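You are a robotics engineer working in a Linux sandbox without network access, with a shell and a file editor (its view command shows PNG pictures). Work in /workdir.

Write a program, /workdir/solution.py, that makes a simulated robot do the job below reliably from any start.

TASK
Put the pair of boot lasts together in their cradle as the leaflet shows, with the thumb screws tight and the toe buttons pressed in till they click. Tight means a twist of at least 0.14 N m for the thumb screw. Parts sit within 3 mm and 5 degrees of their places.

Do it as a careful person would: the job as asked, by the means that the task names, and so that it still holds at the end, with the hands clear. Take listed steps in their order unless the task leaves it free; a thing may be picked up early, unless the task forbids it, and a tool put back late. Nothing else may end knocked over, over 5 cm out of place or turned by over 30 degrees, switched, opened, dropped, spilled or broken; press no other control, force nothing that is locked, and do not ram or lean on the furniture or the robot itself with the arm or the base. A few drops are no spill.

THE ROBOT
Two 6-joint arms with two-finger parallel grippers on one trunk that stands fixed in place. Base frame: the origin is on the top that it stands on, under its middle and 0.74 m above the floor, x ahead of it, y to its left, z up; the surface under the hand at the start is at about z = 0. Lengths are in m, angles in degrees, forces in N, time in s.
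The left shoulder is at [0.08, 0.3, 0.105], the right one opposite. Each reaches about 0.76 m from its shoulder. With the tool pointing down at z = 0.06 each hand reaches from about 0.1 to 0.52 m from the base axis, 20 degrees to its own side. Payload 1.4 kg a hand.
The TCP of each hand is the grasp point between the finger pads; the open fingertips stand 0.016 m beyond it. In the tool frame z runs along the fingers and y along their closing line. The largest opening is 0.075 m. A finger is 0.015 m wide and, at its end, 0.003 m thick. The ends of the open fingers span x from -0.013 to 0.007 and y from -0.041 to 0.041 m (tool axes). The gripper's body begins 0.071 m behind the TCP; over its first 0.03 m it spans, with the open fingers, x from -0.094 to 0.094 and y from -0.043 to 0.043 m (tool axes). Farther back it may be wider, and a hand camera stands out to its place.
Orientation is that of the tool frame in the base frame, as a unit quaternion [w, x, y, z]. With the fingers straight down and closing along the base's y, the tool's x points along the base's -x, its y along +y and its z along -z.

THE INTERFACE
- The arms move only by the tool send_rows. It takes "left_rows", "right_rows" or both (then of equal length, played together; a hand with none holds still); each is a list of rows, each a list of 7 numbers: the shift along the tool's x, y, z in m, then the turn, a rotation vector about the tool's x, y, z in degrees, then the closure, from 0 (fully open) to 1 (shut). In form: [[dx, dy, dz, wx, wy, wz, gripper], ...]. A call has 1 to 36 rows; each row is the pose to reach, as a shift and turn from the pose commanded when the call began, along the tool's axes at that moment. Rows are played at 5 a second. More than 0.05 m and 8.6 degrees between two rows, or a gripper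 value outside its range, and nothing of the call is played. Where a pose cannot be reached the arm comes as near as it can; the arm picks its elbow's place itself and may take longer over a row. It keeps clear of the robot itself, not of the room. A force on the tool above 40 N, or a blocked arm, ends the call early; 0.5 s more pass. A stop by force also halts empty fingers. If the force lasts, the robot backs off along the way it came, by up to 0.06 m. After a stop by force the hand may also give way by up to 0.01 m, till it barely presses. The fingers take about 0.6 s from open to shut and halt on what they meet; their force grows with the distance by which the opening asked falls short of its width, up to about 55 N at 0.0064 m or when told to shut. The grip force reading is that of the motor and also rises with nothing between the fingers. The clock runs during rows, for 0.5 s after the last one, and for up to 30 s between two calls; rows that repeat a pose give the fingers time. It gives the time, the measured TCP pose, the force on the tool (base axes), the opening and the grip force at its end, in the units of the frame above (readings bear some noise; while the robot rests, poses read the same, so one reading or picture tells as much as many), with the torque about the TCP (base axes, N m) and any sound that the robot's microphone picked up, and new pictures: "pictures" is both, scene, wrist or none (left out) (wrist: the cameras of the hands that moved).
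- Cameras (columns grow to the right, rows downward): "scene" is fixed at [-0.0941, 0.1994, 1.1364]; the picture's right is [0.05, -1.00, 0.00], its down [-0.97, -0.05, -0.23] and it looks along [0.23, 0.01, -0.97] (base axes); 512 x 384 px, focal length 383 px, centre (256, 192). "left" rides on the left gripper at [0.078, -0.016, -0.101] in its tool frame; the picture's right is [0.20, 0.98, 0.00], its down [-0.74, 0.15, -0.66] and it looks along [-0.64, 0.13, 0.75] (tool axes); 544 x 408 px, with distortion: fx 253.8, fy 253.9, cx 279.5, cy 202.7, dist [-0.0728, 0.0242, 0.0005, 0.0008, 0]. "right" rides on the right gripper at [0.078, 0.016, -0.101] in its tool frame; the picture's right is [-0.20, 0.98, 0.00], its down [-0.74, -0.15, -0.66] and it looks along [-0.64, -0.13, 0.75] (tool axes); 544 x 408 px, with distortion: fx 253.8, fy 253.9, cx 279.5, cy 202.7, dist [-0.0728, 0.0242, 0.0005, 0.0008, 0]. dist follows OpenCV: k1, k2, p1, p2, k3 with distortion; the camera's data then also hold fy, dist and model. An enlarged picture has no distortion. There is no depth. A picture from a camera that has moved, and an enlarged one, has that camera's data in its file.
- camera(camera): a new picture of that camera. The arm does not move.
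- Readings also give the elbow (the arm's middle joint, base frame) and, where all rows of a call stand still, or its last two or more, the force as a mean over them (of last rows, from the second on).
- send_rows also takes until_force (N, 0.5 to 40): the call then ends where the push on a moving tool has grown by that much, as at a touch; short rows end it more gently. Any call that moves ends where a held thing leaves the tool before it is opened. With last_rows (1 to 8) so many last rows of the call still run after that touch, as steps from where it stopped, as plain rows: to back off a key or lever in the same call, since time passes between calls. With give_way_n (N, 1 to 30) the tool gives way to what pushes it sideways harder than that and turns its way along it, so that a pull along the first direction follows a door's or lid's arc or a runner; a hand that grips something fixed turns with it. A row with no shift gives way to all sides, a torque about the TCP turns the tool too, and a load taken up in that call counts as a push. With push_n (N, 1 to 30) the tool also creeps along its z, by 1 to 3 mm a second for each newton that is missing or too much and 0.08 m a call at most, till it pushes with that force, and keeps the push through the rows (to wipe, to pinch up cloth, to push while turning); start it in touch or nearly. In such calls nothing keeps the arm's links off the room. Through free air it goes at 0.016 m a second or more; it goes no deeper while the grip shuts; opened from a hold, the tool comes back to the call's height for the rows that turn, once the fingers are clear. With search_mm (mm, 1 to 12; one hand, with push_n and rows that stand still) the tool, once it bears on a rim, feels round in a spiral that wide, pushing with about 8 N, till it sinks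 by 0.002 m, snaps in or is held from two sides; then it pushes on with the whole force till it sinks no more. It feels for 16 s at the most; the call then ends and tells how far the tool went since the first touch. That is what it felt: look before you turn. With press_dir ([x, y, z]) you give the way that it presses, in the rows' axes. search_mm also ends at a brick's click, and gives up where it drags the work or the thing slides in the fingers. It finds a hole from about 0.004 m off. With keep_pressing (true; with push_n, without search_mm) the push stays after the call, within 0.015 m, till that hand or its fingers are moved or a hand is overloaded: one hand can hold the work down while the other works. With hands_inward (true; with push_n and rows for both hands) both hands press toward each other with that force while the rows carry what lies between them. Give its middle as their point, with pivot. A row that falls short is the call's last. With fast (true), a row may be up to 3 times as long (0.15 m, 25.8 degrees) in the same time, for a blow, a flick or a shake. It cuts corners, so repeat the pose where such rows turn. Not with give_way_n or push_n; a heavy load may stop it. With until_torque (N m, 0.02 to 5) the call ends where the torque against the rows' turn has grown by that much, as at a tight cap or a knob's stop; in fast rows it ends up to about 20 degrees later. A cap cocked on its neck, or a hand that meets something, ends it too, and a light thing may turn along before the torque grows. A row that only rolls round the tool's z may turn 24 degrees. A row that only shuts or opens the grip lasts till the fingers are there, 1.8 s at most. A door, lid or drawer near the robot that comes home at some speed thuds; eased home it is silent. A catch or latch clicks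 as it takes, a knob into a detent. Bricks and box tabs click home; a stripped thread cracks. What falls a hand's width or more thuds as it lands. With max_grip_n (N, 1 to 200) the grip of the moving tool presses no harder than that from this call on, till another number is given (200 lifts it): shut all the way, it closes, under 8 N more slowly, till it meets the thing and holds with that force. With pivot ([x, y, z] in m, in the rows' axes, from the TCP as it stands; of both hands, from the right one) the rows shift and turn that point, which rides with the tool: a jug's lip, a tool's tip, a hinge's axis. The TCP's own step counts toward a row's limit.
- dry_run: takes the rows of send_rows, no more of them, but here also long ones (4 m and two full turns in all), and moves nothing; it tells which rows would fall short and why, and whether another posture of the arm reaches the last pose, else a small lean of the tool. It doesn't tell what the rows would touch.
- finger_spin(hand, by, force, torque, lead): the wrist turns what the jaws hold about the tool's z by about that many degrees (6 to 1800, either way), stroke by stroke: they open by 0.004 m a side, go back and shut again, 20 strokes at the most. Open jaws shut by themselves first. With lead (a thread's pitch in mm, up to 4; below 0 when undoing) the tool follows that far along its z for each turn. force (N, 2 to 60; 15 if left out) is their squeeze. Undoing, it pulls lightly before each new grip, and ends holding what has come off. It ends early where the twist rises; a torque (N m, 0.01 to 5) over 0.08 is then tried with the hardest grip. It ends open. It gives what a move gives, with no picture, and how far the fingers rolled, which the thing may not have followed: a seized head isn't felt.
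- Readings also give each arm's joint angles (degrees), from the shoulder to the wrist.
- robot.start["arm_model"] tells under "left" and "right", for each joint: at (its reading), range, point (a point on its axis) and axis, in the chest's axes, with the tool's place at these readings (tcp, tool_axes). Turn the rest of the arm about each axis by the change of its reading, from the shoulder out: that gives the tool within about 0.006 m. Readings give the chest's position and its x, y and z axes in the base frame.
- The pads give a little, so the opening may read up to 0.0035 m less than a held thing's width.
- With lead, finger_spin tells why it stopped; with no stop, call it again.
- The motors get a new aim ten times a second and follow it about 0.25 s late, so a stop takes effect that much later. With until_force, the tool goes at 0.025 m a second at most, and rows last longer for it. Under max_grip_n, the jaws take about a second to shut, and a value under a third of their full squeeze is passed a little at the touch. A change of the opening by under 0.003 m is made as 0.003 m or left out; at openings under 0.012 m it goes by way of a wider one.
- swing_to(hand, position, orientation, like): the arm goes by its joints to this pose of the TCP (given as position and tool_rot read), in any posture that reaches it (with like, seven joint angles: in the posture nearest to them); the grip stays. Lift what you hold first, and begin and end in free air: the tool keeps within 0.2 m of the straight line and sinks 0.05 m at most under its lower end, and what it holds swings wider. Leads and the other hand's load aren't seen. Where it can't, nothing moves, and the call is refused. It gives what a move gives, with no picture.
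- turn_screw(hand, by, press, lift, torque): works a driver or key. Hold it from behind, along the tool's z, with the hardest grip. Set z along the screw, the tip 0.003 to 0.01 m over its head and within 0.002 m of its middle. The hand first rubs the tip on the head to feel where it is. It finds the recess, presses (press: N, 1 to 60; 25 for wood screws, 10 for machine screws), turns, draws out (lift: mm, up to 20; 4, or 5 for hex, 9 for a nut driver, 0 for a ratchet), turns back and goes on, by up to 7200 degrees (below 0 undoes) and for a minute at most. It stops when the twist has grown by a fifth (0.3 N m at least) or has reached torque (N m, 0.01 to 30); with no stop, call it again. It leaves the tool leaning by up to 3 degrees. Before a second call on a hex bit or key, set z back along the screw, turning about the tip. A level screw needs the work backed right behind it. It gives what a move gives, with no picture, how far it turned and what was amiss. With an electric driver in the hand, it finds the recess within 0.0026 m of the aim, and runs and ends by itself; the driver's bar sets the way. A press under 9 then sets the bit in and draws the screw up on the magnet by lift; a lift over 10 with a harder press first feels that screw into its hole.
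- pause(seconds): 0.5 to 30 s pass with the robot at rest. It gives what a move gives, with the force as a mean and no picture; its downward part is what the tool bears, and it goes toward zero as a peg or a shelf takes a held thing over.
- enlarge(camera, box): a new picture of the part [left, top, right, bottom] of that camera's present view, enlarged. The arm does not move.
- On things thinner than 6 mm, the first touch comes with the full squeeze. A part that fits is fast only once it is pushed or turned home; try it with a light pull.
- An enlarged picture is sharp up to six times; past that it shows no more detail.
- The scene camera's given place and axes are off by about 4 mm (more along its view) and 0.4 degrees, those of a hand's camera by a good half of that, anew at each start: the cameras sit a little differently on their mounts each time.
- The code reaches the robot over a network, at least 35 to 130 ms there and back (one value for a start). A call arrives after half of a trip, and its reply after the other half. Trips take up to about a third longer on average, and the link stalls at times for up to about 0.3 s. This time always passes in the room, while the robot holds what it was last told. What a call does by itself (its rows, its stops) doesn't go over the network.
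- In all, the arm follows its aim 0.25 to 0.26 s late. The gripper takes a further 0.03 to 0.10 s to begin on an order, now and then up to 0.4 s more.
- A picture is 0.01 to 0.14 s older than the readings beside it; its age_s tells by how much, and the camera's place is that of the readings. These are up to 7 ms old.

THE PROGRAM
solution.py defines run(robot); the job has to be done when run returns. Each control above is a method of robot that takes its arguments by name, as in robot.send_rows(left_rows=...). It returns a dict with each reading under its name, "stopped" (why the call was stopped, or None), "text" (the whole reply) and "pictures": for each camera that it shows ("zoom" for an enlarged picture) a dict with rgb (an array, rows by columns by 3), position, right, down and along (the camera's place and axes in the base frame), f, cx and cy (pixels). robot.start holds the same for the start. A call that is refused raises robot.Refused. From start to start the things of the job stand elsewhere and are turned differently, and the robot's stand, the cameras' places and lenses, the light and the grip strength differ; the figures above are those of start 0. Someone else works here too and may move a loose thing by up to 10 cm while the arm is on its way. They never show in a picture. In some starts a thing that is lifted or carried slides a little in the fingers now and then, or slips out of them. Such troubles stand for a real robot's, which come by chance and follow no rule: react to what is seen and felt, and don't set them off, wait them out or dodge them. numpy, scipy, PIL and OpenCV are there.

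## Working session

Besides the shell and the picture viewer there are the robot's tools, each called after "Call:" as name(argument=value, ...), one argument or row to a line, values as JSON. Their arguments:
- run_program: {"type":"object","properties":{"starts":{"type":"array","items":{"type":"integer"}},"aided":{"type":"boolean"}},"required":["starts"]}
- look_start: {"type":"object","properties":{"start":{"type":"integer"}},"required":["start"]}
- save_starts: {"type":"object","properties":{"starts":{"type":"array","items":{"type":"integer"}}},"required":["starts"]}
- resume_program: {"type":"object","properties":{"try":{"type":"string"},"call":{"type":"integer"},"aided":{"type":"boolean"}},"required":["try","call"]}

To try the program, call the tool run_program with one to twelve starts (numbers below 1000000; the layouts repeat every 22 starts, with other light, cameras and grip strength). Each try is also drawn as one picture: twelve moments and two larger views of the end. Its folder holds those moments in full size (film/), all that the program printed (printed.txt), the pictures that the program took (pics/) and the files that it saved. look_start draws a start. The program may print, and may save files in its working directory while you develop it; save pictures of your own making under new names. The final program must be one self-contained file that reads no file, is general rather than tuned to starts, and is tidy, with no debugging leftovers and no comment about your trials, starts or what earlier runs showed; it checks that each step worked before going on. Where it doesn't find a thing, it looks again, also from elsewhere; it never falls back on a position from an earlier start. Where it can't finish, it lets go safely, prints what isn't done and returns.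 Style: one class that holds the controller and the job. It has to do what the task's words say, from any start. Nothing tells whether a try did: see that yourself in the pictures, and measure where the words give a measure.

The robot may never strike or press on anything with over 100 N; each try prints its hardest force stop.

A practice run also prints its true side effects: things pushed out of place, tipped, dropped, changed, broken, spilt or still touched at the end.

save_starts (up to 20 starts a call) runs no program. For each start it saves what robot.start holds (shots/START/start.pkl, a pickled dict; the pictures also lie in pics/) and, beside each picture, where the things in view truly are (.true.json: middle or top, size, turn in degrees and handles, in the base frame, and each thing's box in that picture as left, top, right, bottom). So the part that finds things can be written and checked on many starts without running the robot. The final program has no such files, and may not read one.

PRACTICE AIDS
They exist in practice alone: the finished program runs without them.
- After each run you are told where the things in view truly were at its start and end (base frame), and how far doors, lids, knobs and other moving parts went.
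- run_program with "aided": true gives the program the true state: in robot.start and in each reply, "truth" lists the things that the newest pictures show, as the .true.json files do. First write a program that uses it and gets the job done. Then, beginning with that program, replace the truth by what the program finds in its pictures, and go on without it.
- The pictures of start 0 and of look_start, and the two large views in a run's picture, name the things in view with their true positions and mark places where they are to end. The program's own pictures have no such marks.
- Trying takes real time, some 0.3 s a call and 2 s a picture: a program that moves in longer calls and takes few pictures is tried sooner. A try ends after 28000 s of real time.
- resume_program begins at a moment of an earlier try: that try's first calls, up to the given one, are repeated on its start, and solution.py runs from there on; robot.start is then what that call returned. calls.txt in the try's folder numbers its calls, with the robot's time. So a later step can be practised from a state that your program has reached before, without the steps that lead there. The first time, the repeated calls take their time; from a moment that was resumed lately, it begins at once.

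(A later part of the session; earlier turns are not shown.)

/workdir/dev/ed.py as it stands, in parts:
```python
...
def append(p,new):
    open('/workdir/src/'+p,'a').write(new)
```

View /workdir/tmp/m.png

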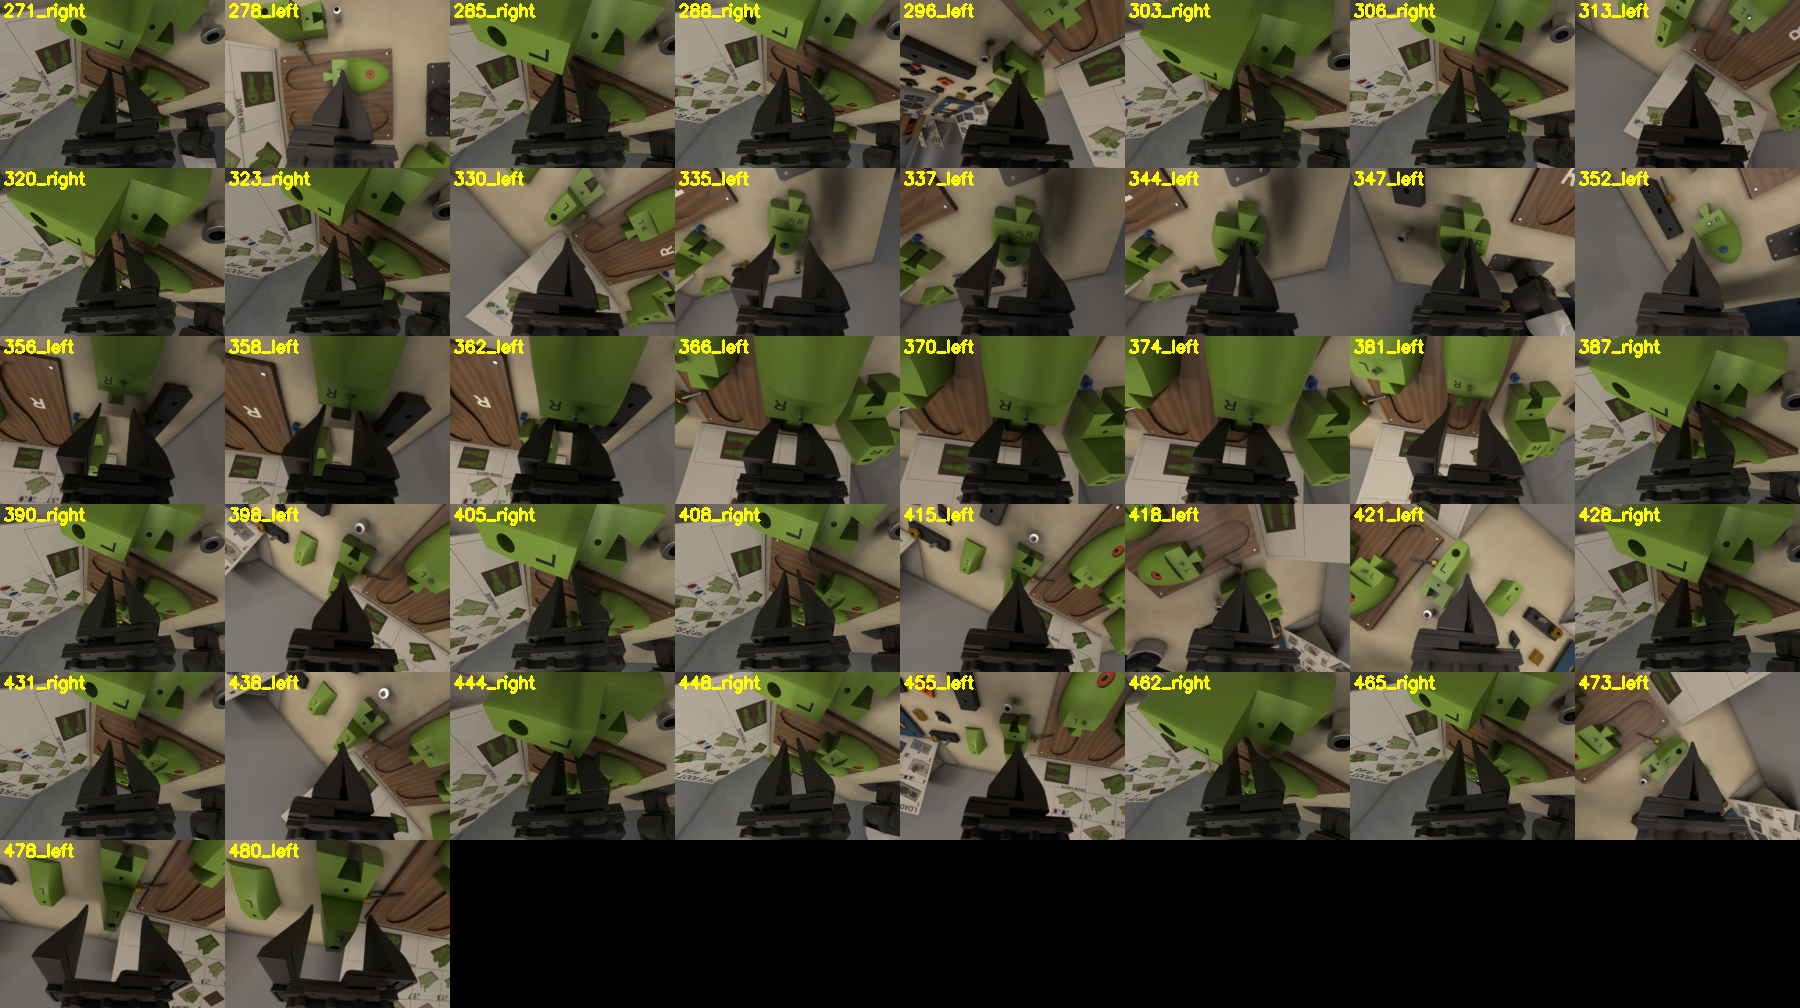

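View /workdir/tmp/ends.png

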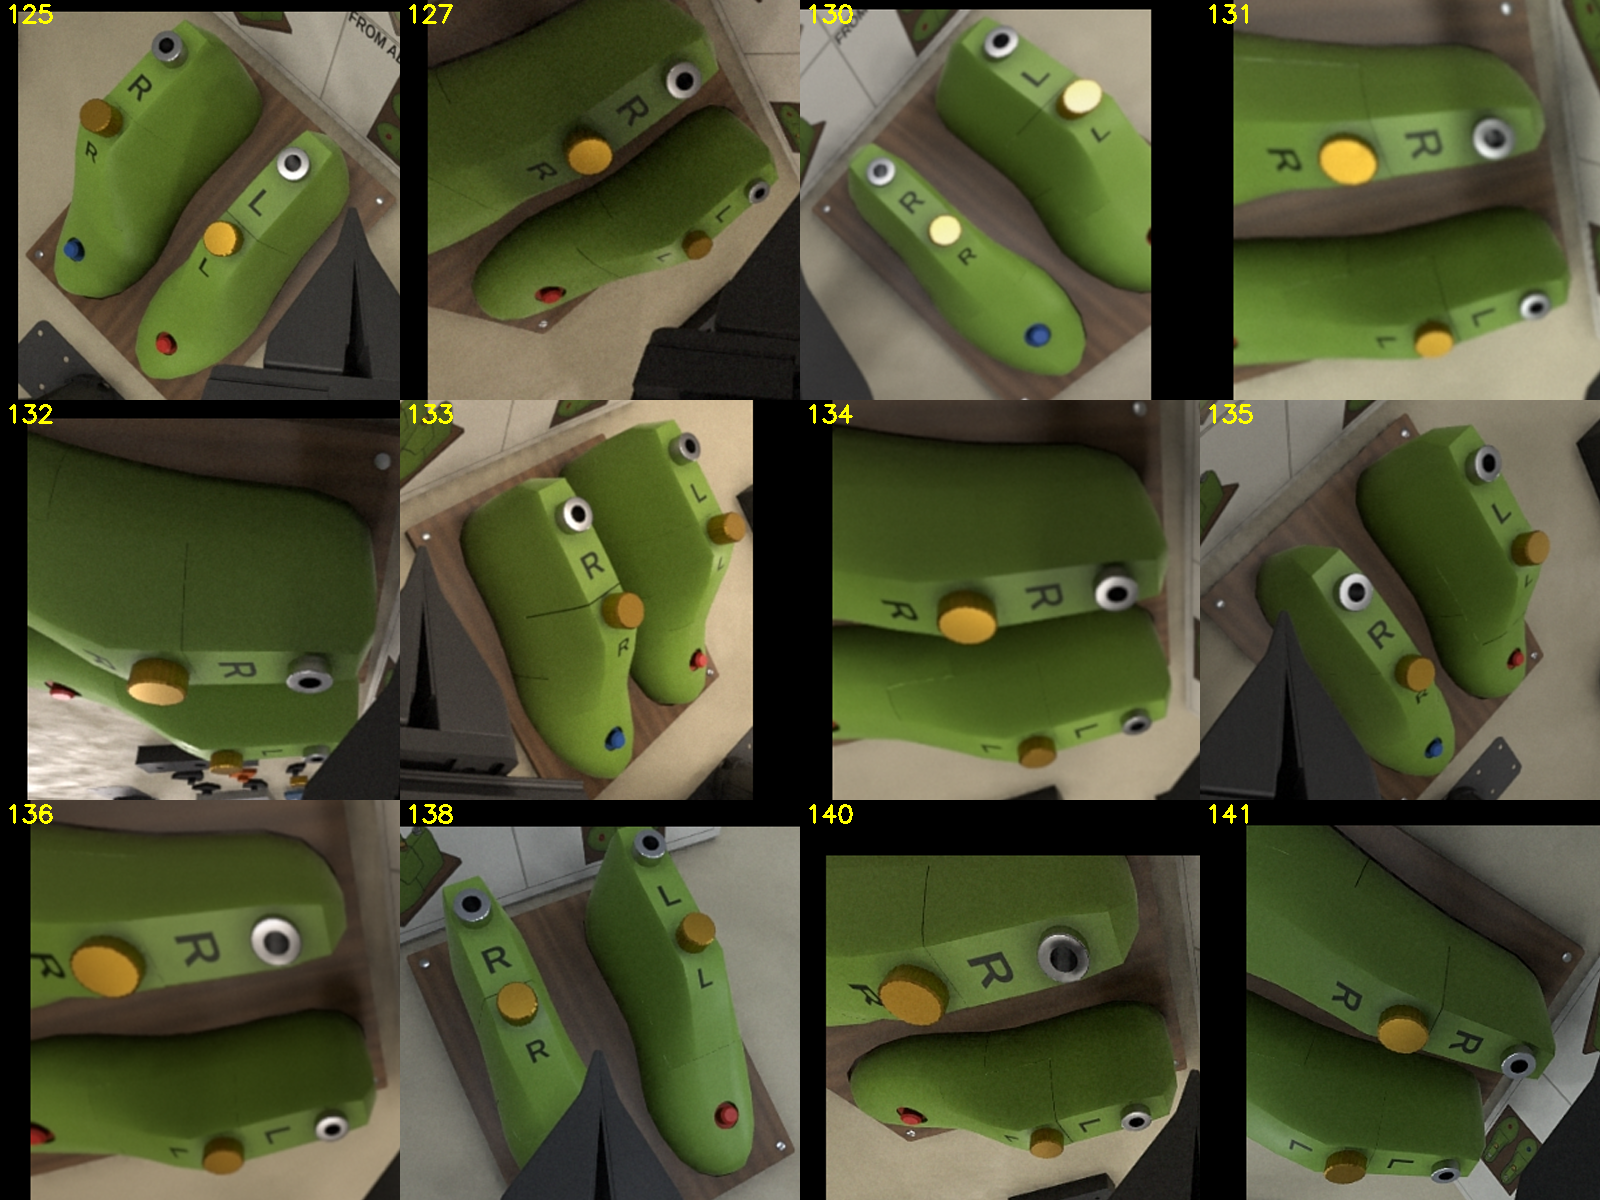

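```bash
cd /workdir; python3 - <<'E'
import glob,os,cv2,numpy as np
fs=sorted([f for f in glob.glob('runs/041_start136/pics/*.png') if 'zoom' not in f],key=lambda f:int(os.path.basename(f).split('_')[0]))
fs=[f for f in fs if 480<=int(os.path.basename(f).split('_')[0])<=2000]
print(len(fs))
fs=fs[::max(1,len(fs)//48)][:54]
t=[]
for f in fs:
    im=cv2.resize(cv2.imread(f),(300,225),interpolation=cv2.INTER_AREA);cv2.putText(im,os.path.basename(f)[:-4],(3,16),0,.55,(0,255,255),2);t.append(im)
t+=[t[0]*0]*(-len(t)%6)
cv2.imwrite('tmp/m.png',np.vstack([np.hstack(t[i:i+6]) for i in range(0,len(t),6)]))
a=[cv2.imread('runs/041_start136/film/'+n) for n in ('00_0s.png','06_1326s.png','08_2228s.png','11_3751s.png')]
cv2.imwrite('tmp/m2.png',np.vstack([np.hstack(a[:2]),np.hstack(a[2:])]))
E
```

```text
330
```

View /workdir/tmp/m.png

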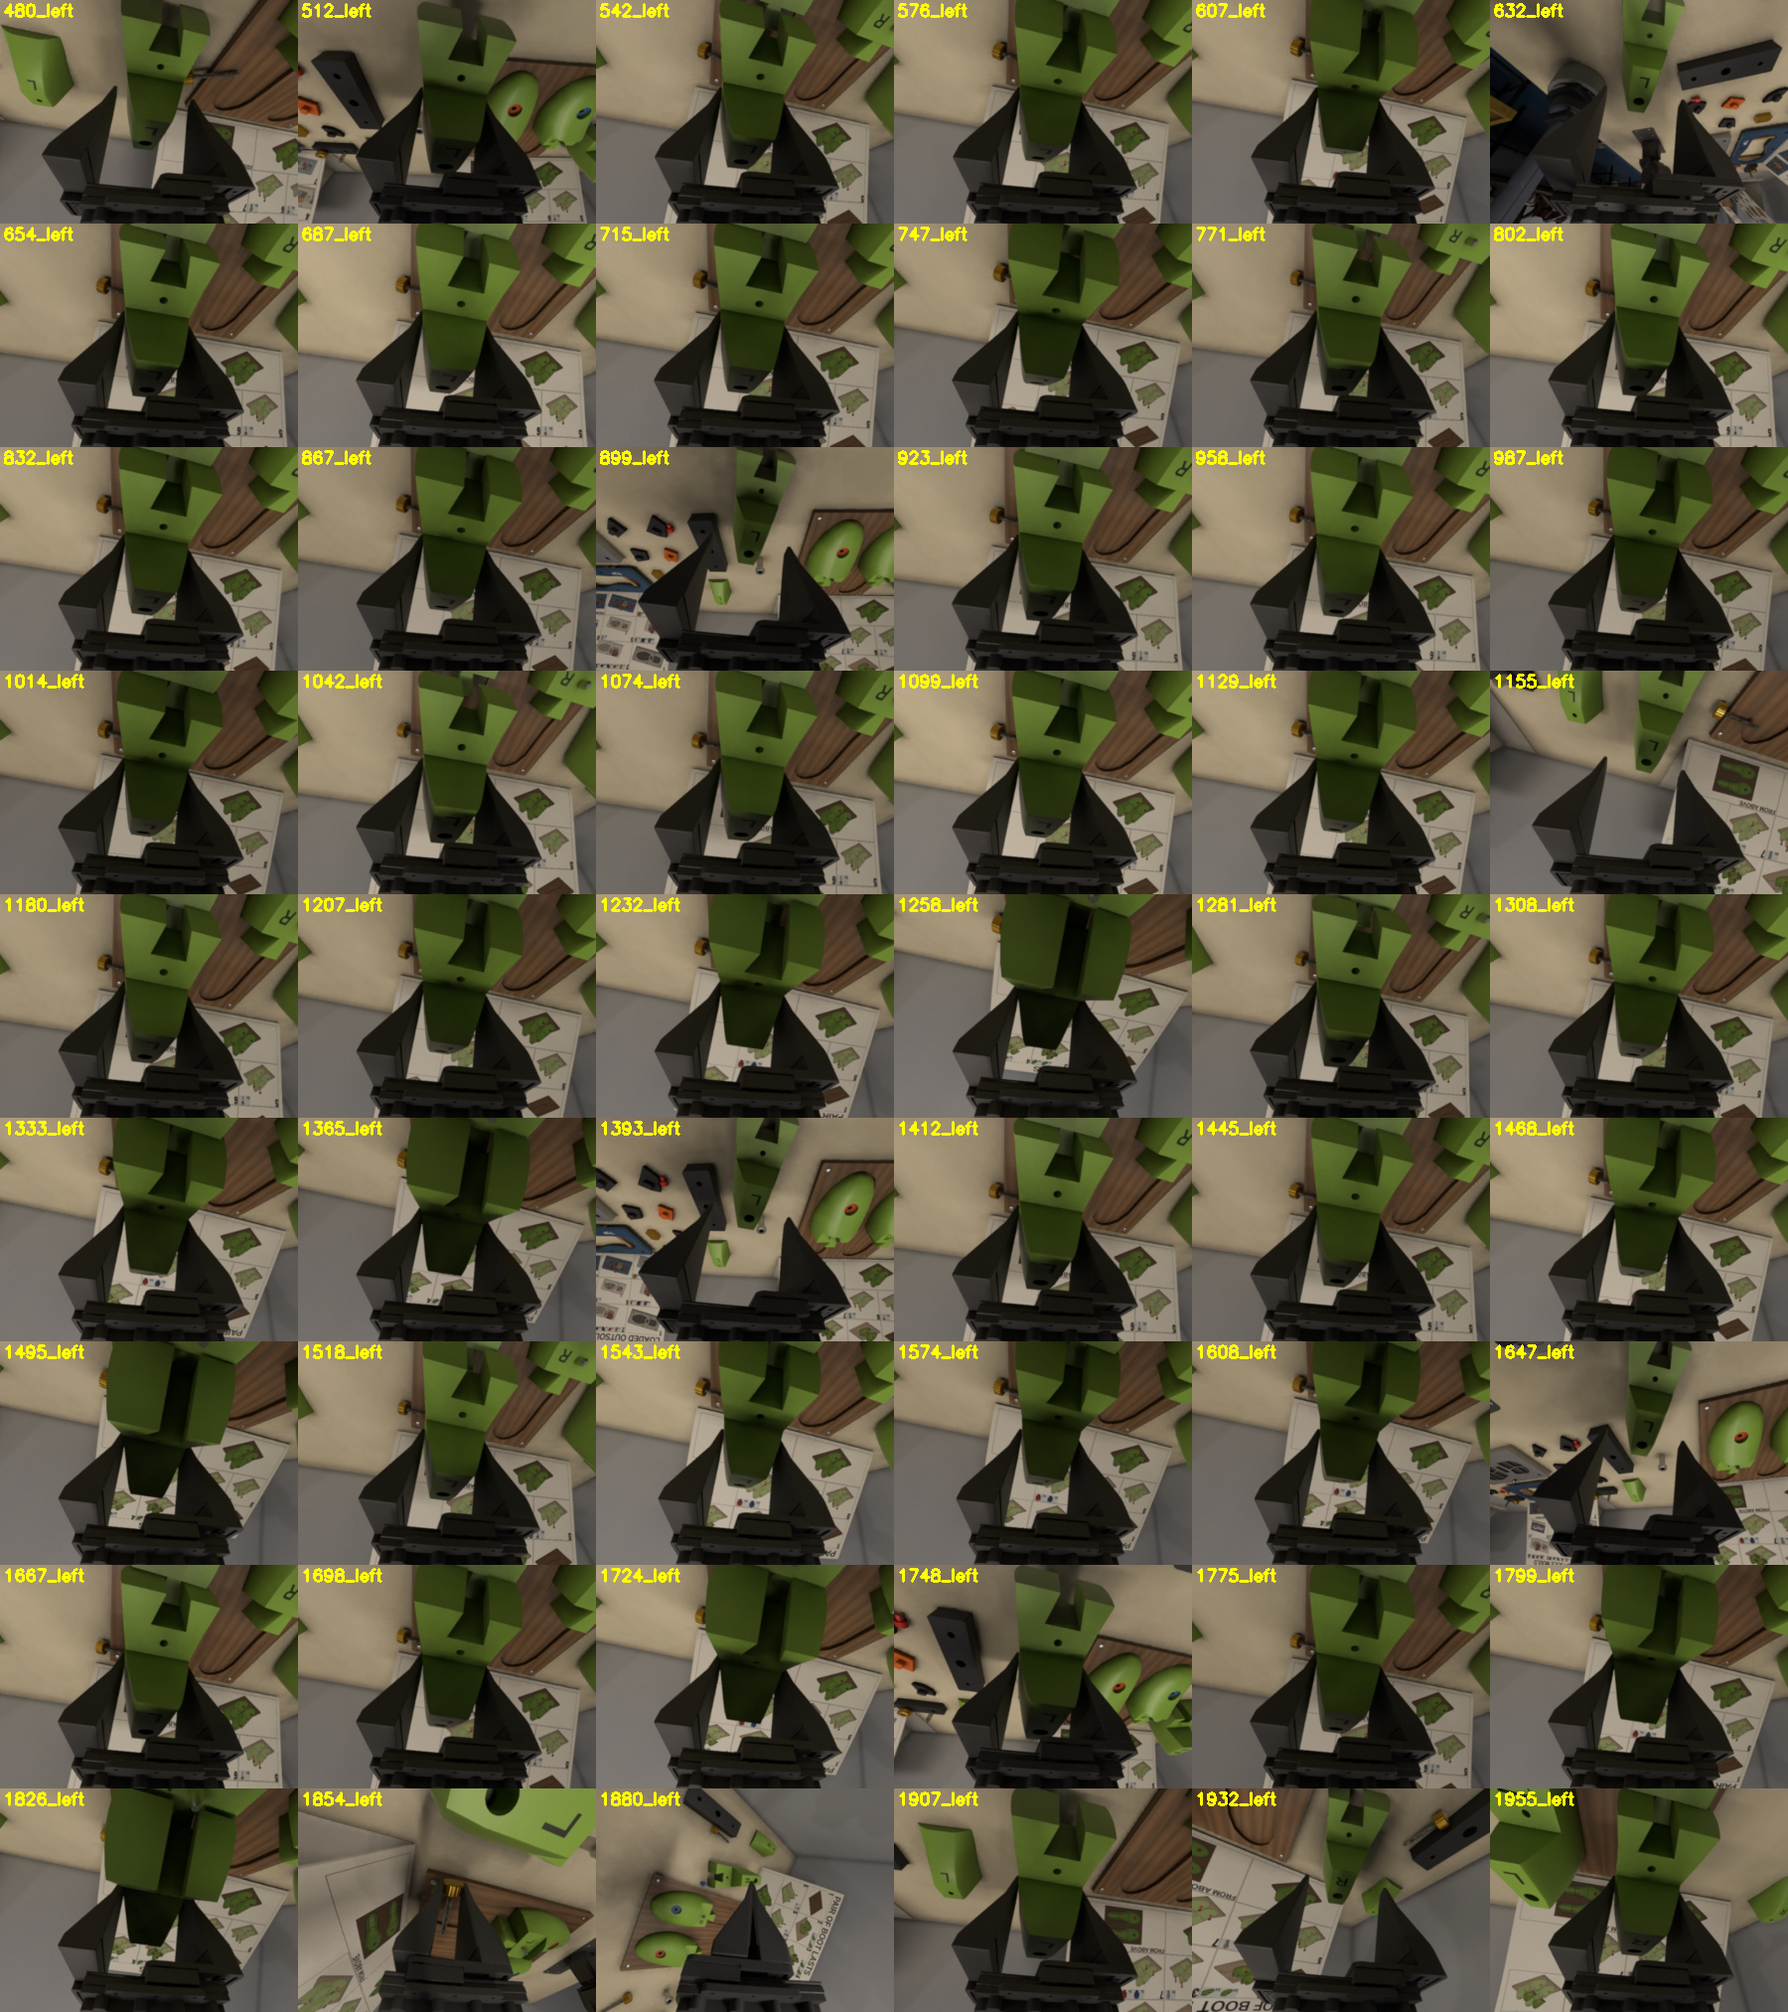

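View /workdir/tmp/m2.png

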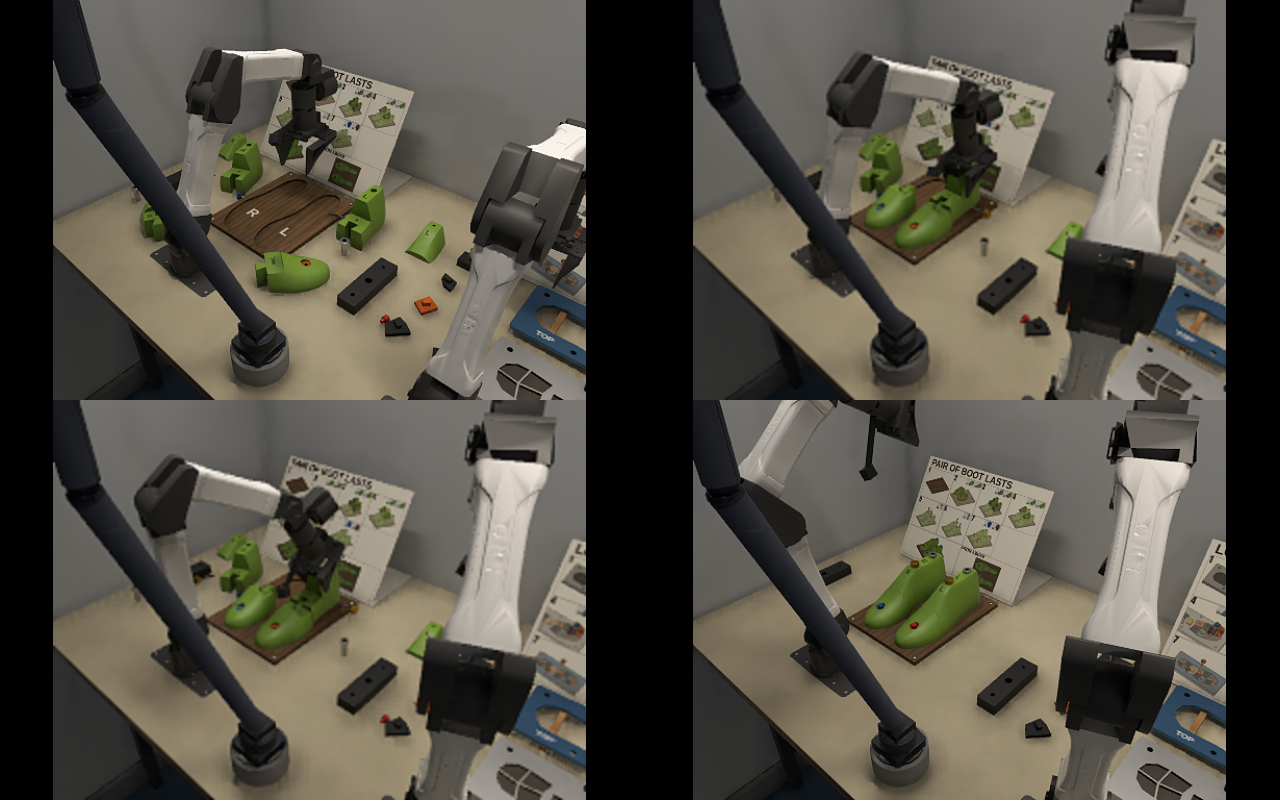

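```bash
cd /workdir; for d in runs/041_start*; do cmp solution.py $d/solution.py || echo differs $d; done; grep -nE "^class |^import |^from |^def run" solution.py; grep -nE "open\(|pickle|truth|self\.log|imwrite|imread|print\(|TODO|debug|trial|layout" solution.py; awk 'length>120' solution.py | wc -l; head -20 solution.py
```

```text
7:import re
8:from types import SimpleNamespace as Record
10:import cv2
11:import numpy as np
12:from scipy.spatial import ConvexHull, cKDTree
13:from scipy.spatial.transform import Rotation
986:class LastAssembler:
2670:def run(robot):
513:def footprint(points):
1606:                self.clear |= footprint(apply(thing.pose, thing.shape.points))
1674:                evidence[:, footprint(apply(part.pose, part.shape.points))] = -0.5
1923:            taken = footprint(np.concatenate([apply(thing.pose, thing.shape.points) for thing in self.known()
1990:        free = self.clear[0] & ~footprint(self.standing_points(part))
2667:        print('Not done: ' + ', '.join(undone) if undone else 'Both lasts are assembled in the cradle.')
0
"""Assemble a pair of boot lasts in their cradle.

The hand cameras find the parts by fitting edge models to the pictures. The same fits feed a Kalman filter that
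learns how the arms truly stand, so that every grasp and every fit is aimed by sight. Lengths are in metres and
joint angles in degrees, except in the tables of shapes, which are in millimetres. Poses are 4 x 4 matrices.
"""
import re
from types import SimpleNamespace as Record

import cv2
import numpy as np
from scipy.spatial import ConvexHull, cKDTree
from scipy.spatial.transform import Rotation

MM = 1e-3
DEGREE = np.pi / 180

# ---------------------------------------------------------------------------------------------------- geometry

X, Y, Z = range(3)
```

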